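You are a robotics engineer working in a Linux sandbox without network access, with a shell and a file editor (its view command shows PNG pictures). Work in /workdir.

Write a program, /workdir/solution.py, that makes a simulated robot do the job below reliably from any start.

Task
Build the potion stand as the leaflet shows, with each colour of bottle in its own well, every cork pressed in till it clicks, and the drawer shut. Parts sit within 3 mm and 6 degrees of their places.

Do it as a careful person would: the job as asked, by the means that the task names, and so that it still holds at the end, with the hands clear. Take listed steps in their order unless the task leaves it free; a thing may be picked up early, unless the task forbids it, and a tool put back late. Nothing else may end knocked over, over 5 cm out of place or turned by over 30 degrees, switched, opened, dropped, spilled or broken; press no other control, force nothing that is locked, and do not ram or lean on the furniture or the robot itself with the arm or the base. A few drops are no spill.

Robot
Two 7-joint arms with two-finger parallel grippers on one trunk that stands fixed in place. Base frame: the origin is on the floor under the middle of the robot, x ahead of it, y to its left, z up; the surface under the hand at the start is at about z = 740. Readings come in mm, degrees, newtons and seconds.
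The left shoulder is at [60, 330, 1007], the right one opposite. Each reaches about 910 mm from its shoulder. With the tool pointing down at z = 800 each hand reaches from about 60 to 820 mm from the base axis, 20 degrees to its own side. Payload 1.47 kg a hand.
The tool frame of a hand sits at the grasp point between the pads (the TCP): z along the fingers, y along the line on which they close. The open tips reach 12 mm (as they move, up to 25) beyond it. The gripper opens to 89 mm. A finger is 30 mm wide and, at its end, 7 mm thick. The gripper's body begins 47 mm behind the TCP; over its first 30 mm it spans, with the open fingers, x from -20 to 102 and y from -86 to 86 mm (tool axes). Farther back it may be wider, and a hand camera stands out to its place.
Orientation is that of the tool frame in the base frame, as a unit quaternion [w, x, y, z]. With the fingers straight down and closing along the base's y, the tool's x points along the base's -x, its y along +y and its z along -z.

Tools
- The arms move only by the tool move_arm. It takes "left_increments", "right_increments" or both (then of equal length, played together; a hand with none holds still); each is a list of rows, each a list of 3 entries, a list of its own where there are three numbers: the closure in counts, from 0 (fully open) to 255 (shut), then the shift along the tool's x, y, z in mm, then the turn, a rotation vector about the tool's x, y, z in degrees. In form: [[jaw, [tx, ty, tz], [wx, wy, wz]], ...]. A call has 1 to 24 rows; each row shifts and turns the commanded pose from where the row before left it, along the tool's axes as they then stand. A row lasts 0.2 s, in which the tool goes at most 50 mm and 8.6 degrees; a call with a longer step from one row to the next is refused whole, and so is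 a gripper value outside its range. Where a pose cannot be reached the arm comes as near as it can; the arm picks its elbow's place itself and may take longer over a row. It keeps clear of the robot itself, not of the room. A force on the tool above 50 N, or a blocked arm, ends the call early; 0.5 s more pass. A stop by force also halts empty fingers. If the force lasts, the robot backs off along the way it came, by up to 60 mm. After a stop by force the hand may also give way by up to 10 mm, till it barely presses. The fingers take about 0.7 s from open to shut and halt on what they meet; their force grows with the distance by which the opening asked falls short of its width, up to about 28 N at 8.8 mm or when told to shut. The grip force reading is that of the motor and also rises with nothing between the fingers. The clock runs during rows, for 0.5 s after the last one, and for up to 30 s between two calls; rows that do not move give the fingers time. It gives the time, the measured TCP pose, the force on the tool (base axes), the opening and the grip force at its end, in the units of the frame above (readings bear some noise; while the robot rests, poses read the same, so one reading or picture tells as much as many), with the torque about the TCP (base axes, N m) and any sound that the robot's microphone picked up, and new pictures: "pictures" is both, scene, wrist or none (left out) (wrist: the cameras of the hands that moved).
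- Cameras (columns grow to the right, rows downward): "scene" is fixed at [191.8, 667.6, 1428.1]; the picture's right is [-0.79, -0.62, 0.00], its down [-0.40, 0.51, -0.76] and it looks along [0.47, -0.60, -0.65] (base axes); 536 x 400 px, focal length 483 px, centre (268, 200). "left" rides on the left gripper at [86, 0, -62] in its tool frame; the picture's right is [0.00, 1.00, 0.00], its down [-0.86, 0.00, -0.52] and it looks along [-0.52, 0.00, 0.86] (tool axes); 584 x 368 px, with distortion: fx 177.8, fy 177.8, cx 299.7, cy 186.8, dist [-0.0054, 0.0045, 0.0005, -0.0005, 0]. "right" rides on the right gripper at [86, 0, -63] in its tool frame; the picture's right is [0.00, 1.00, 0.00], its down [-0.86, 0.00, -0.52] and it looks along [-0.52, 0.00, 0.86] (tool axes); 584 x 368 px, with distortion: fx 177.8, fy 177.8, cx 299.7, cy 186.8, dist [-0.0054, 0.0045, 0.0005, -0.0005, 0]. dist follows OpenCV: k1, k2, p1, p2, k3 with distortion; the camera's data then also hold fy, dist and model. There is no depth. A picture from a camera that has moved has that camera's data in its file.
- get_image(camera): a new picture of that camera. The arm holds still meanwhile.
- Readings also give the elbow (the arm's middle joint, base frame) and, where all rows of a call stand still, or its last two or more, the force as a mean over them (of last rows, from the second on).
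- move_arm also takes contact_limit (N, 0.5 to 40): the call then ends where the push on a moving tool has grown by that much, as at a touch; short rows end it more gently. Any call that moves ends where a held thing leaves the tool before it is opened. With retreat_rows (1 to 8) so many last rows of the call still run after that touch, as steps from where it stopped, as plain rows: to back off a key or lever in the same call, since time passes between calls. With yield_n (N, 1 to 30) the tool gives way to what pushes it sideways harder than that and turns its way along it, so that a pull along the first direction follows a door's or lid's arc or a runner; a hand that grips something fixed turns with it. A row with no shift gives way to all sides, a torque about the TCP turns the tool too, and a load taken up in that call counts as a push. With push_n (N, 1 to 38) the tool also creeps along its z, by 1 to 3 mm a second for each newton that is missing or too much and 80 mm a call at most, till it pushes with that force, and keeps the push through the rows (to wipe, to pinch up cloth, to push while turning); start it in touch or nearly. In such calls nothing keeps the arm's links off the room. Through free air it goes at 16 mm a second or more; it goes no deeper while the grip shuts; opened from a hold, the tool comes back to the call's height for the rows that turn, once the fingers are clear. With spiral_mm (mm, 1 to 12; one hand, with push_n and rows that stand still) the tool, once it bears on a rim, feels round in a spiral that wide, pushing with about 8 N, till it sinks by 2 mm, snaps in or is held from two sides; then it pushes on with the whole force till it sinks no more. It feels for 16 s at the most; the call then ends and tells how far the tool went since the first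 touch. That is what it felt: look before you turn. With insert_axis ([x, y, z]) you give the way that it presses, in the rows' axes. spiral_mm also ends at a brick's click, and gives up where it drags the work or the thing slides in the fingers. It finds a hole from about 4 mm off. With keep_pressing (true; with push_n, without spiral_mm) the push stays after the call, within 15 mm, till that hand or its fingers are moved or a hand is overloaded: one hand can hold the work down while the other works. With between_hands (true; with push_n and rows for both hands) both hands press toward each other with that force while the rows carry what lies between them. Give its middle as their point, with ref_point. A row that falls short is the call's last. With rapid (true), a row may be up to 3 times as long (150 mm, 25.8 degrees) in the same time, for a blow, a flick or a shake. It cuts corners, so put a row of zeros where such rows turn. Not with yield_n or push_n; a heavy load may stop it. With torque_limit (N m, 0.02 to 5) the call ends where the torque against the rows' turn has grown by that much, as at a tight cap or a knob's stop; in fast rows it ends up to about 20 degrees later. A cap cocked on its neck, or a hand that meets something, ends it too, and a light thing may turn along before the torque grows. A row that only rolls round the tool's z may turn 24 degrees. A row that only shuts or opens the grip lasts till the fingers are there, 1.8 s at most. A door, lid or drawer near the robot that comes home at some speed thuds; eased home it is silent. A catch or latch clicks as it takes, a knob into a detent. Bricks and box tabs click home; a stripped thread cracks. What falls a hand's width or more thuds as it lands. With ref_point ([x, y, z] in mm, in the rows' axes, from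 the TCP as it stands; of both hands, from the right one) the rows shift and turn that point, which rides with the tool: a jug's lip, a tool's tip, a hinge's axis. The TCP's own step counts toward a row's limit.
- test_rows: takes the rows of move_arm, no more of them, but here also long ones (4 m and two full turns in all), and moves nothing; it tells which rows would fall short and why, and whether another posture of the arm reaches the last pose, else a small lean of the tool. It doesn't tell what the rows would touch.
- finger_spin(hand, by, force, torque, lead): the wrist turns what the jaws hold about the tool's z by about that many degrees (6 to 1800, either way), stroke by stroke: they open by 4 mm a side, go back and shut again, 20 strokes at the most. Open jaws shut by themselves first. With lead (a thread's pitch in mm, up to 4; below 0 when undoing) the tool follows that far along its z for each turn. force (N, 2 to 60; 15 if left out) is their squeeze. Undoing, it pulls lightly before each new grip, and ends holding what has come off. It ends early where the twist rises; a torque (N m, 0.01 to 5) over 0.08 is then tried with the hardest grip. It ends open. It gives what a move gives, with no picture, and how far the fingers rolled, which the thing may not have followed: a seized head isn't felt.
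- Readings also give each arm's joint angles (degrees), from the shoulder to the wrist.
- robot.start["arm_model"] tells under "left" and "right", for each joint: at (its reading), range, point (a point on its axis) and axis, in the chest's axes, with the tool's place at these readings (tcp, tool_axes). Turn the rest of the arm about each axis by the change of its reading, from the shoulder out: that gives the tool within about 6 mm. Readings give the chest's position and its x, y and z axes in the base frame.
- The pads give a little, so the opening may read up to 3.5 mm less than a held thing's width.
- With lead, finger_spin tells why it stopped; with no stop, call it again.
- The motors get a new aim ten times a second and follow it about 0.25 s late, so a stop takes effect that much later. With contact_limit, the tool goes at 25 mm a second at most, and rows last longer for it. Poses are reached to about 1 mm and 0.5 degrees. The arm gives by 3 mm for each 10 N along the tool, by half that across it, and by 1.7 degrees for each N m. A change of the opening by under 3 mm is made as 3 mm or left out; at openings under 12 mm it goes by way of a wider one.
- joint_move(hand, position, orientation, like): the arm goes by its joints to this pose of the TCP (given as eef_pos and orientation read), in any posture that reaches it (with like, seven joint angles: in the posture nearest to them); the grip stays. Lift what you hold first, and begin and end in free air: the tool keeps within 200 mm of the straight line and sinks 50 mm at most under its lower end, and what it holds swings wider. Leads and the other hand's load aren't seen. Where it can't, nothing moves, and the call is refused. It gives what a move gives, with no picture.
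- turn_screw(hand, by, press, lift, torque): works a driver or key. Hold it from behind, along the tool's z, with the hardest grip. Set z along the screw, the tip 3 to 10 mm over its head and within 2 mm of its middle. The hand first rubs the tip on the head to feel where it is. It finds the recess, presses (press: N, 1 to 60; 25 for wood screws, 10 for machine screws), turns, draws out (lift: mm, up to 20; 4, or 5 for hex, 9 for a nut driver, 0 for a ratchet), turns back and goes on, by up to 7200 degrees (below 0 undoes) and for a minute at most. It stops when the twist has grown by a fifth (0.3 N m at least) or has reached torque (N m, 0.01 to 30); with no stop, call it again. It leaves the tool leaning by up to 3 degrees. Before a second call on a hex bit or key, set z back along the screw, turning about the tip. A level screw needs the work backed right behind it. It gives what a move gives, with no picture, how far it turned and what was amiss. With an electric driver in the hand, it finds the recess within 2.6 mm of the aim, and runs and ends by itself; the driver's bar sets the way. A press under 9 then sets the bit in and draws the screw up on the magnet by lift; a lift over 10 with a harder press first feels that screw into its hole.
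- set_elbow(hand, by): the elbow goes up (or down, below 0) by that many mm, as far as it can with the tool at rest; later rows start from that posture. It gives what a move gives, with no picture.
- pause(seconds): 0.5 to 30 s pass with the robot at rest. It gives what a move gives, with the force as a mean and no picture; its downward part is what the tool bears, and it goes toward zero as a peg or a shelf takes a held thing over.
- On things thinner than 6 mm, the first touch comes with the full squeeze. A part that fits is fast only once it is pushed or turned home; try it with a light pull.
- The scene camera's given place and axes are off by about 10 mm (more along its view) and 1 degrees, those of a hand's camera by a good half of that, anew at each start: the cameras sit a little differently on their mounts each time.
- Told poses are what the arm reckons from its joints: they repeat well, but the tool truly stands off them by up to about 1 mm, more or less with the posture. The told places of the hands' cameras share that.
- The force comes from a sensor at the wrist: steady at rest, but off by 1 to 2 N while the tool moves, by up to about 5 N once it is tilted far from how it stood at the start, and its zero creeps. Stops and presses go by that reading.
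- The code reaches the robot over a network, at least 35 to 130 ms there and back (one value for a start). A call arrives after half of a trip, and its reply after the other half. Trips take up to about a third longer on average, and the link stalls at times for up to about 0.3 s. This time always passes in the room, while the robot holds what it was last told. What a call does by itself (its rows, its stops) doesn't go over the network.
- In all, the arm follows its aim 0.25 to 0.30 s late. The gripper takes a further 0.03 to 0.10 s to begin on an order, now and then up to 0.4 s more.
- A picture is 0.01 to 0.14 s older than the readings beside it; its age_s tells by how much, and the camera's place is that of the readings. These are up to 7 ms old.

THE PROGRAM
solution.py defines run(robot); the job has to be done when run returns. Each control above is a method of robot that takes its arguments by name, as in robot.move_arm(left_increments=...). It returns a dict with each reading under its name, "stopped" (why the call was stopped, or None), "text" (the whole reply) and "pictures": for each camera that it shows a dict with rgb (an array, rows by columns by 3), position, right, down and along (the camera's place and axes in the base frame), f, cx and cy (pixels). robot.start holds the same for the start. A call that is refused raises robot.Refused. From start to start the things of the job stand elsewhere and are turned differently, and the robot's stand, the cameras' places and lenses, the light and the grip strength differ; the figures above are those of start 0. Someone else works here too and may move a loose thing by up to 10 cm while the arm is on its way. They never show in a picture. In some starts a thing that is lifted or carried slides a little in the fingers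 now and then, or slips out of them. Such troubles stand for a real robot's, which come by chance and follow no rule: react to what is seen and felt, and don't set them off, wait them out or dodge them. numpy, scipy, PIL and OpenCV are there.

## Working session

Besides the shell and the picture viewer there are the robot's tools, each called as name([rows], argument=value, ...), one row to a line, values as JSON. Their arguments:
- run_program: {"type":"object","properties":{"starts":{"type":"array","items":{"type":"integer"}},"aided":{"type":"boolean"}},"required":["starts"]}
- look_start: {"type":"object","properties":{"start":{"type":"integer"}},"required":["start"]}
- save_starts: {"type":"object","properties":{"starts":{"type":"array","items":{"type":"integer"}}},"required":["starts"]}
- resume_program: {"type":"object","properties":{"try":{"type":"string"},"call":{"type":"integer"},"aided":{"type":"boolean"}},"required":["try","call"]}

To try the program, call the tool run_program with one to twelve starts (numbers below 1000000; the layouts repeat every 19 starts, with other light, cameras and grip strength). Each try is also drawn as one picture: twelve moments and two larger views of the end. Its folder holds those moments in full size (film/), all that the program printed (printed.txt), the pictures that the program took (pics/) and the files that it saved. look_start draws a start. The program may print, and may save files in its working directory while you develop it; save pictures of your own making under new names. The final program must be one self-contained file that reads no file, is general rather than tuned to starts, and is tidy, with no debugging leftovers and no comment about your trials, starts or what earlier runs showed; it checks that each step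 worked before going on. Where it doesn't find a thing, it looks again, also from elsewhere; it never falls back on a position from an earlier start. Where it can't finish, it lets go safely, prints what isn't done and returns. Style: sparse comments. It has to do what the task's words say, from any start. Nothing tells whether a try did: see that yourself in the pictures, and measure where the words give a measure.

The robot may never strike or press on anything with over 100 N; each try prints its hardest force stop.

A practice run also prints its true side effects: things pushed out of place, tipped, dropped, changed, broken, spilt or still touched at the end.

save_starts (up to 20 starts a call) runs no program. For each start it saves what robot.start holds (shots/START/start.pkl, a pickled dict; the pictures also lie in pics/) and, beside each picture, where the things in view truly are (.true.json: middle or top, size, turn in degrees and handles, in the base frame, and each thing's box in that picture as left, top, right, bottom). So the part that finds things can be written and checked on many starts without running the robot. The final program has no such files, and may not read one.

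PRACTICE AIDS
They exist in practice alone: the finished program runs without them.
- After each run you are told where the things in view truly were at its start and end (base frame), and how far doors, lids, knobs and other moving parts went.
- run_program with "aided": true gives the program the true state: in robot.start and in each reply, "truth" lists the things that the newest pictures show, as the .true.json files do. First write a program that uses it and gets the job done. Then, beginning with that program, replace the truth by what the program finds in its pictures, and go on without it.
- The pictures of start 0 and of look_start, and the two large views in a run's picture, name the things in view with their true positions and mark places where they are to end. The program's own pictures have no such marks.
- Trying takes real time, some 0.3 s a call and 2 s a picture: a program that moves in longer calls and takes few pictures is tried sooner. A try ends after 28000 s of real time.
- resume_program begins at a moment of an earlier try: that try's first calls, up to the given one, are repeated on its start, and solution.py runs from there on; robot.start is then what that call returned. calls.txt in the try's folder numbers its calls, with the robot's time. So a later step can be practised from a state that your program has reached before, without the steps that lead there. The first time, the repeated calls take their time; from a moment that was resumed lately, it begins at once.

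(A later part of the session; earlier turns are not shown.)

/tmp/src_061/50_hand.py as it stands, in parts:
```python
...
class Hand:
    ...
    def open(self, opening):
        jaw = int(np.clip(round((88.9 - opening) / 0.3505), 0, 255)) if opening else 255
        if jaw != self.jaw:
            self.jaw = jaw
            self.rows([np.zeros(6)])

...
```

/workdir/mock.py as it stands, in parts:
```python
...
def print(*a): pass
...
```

View /workdir/v/b.png

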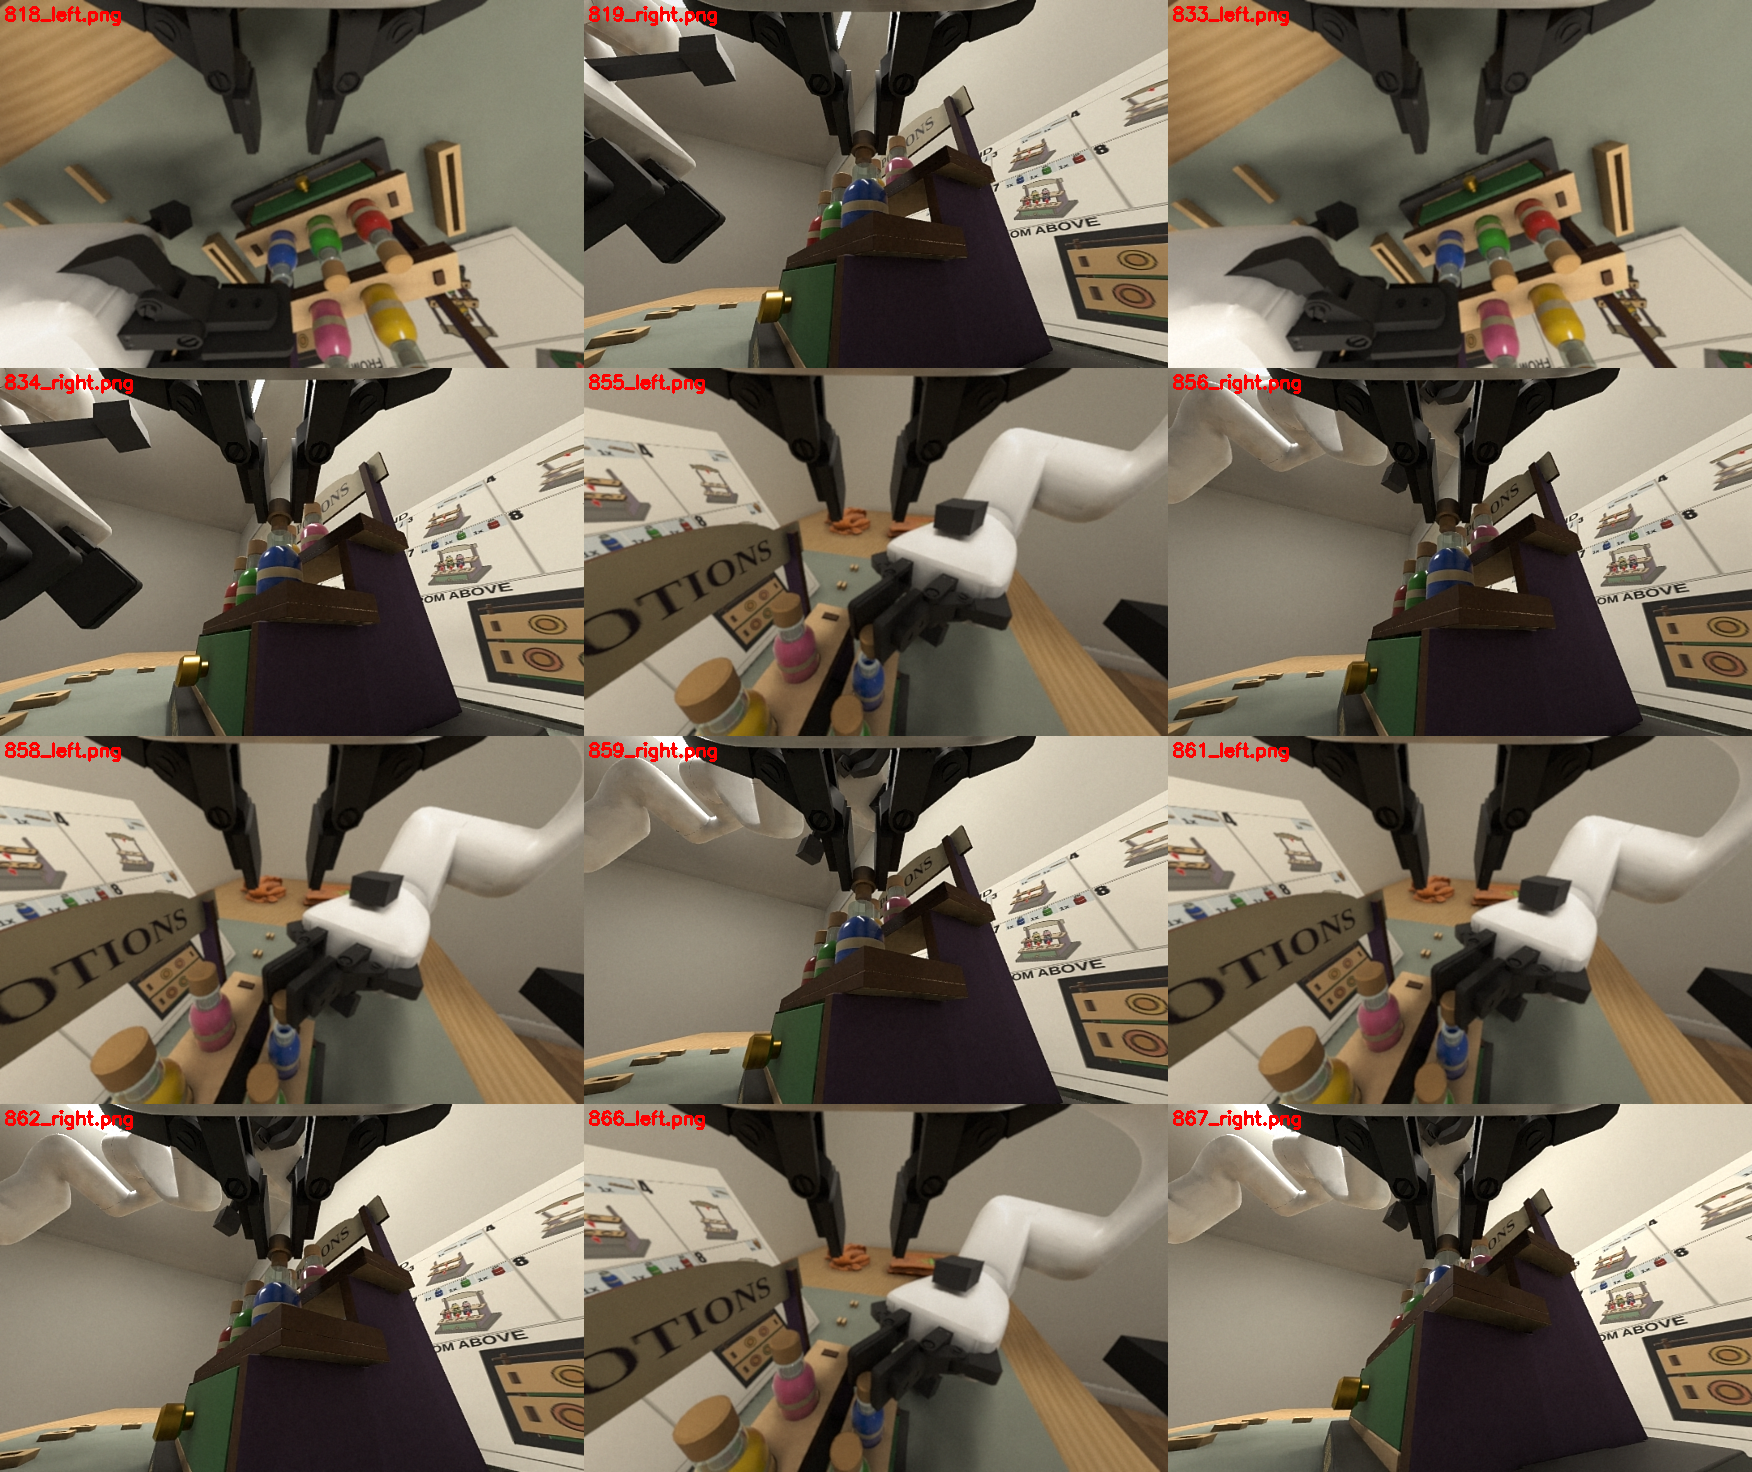

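```bash
cd /workdir; python - <<'E'
L=[l.split() for l in open('runs/062_start171/calls.txt')]
t=[float(l[1]) for l in L]; d=[b-a for a,b in zip([0]+t,t)]
i=0
while i<len(L):
    j=i
    while j<len(L) and L[j][3]=='move_arm' and d[j]<1.15: j+=1
    if j-i>=4: print(i+1,t[i],[round(x,1) for x in d[i-2:j+4]])
    i=j+1
E
cat runs/062_start171/printed.txt; grep -h -E "\] press" runs/060_start152/trace.txt | tail -12 | cut -c1-100; echo; for f in runs/0{59,60}_*/trace.txt; do awk '/\] press/{gsub(/[][]/," "); if($(NF-1)>m)m=$(NF-1)} END{printf "%s ",m}' $f; done
```

```text
637 925.7 [1.7, 2.3, 0.9, 0.9, 0.9, 0.9, 1.0, 0.9, 0.9, 0.9, 0.9, 0.9, 2.3, 0.9, 1.2, 1.5]
702 1021.6 [1.7, 2.6, 0.9, 0.9, 0.9, 0.9, 0.9, 0.9, 0.9, 1.1, 0.9, 1.1, 1.3, 1.7, 1.9, 1.6]
754 1093.5 [1.7, 2.3, 0.9, 0.9, 0.9, 0.9, 0.9, 0.9, 0.9, 0.9, 2.3, 0.9, 1.1, 1.3]
813 1177.9 [1.0, 2.5, 0.9, 1.0, 0.9, 1.0, 0.9, 0.9, 2.3, 0.9, 1.1, 1.1]
968 1421.5 [1.1, 2.7, 0.9, 0.9, 0.9, 0.9, 0.9, 0.9, 0.9, 0.9, 0.9, 2.3, 1.0, 1.1, 1.1]
the cork of the blue bottle isn't where it was
the cork of the blue bottle has shifted too far in the fingers
The potion stand is built.
[773 1073s] press [ 1.  -0.  -2.6] [-3.3  2.1 30.2] 1
[774 1074s] press [ 0.8  0.3 -2.8] [-3.4  2.1 33.9] 1
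[823 1145s] press [ 0.6  0.4 -0.3] [-0.7  0.2  5.1] 0
[824 1146s] press [ 0.7  0.5 -0.4] [-1.4  0.1  8.5] 0
[825 1147s] press [ 1.2  1.1 -0.6] [-2.3 -0.4 12. ] 0
[826 1148s] press [ 0.9  1.  -0.8] [-3.  -1.1 17. ] 0
[827 1149s] press [ 0.9  1.2 -0.9] [-3.7 -1.4 20.2] 0
[828 1150s] press [ 1.   0.8 -1. ] [-4.1 -1.  23.1] 0
[829 1150s] press [ 0.8  1.  -1.1] [-4.5 -2.  27.6] 0
[830 1151s] press [ 0.5  0.9 -1.1] [-5.4 -1.7 31.2] 0
[831 1152s] press [ 0.9  1.3 -2.5] [-3.3 -0.9 32.5] 1
[832 1153s] press [ 0.7  1.2 -2.6] [-3.5 -0.7 35.4] 1

28.5 35.8 33.9 35.4 32.8 35.7 34.4 34. 32. 33.9 35.4 35.5 32.3 29.4 34.2 36.7 
```

```bash
cd /workdir && cmp solution.py /tmp/final_061.py && echo identical && python3 -m py_compile solution.py && echo compiles && wc -l solution.py && grep -nE "open\(|imread|pickle|truth|np\.load" solution.py | head
```

```text
identical
compiles
2482 solution.py
730:        self.open(self.opening + 10)
802:    def open(self, opening):
1733:                hand.open(opening)
1945:        hand.open(30)
2090:        hand.open(stance.opening)
2111:        hand.open(0)
2113:            hand.open(stance.opening + 4)
2131:        taker.open(take.opening)
2144:        hand.open(max(stance.opening, hand.opening + 4))
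2197:            hand.open(0)
```

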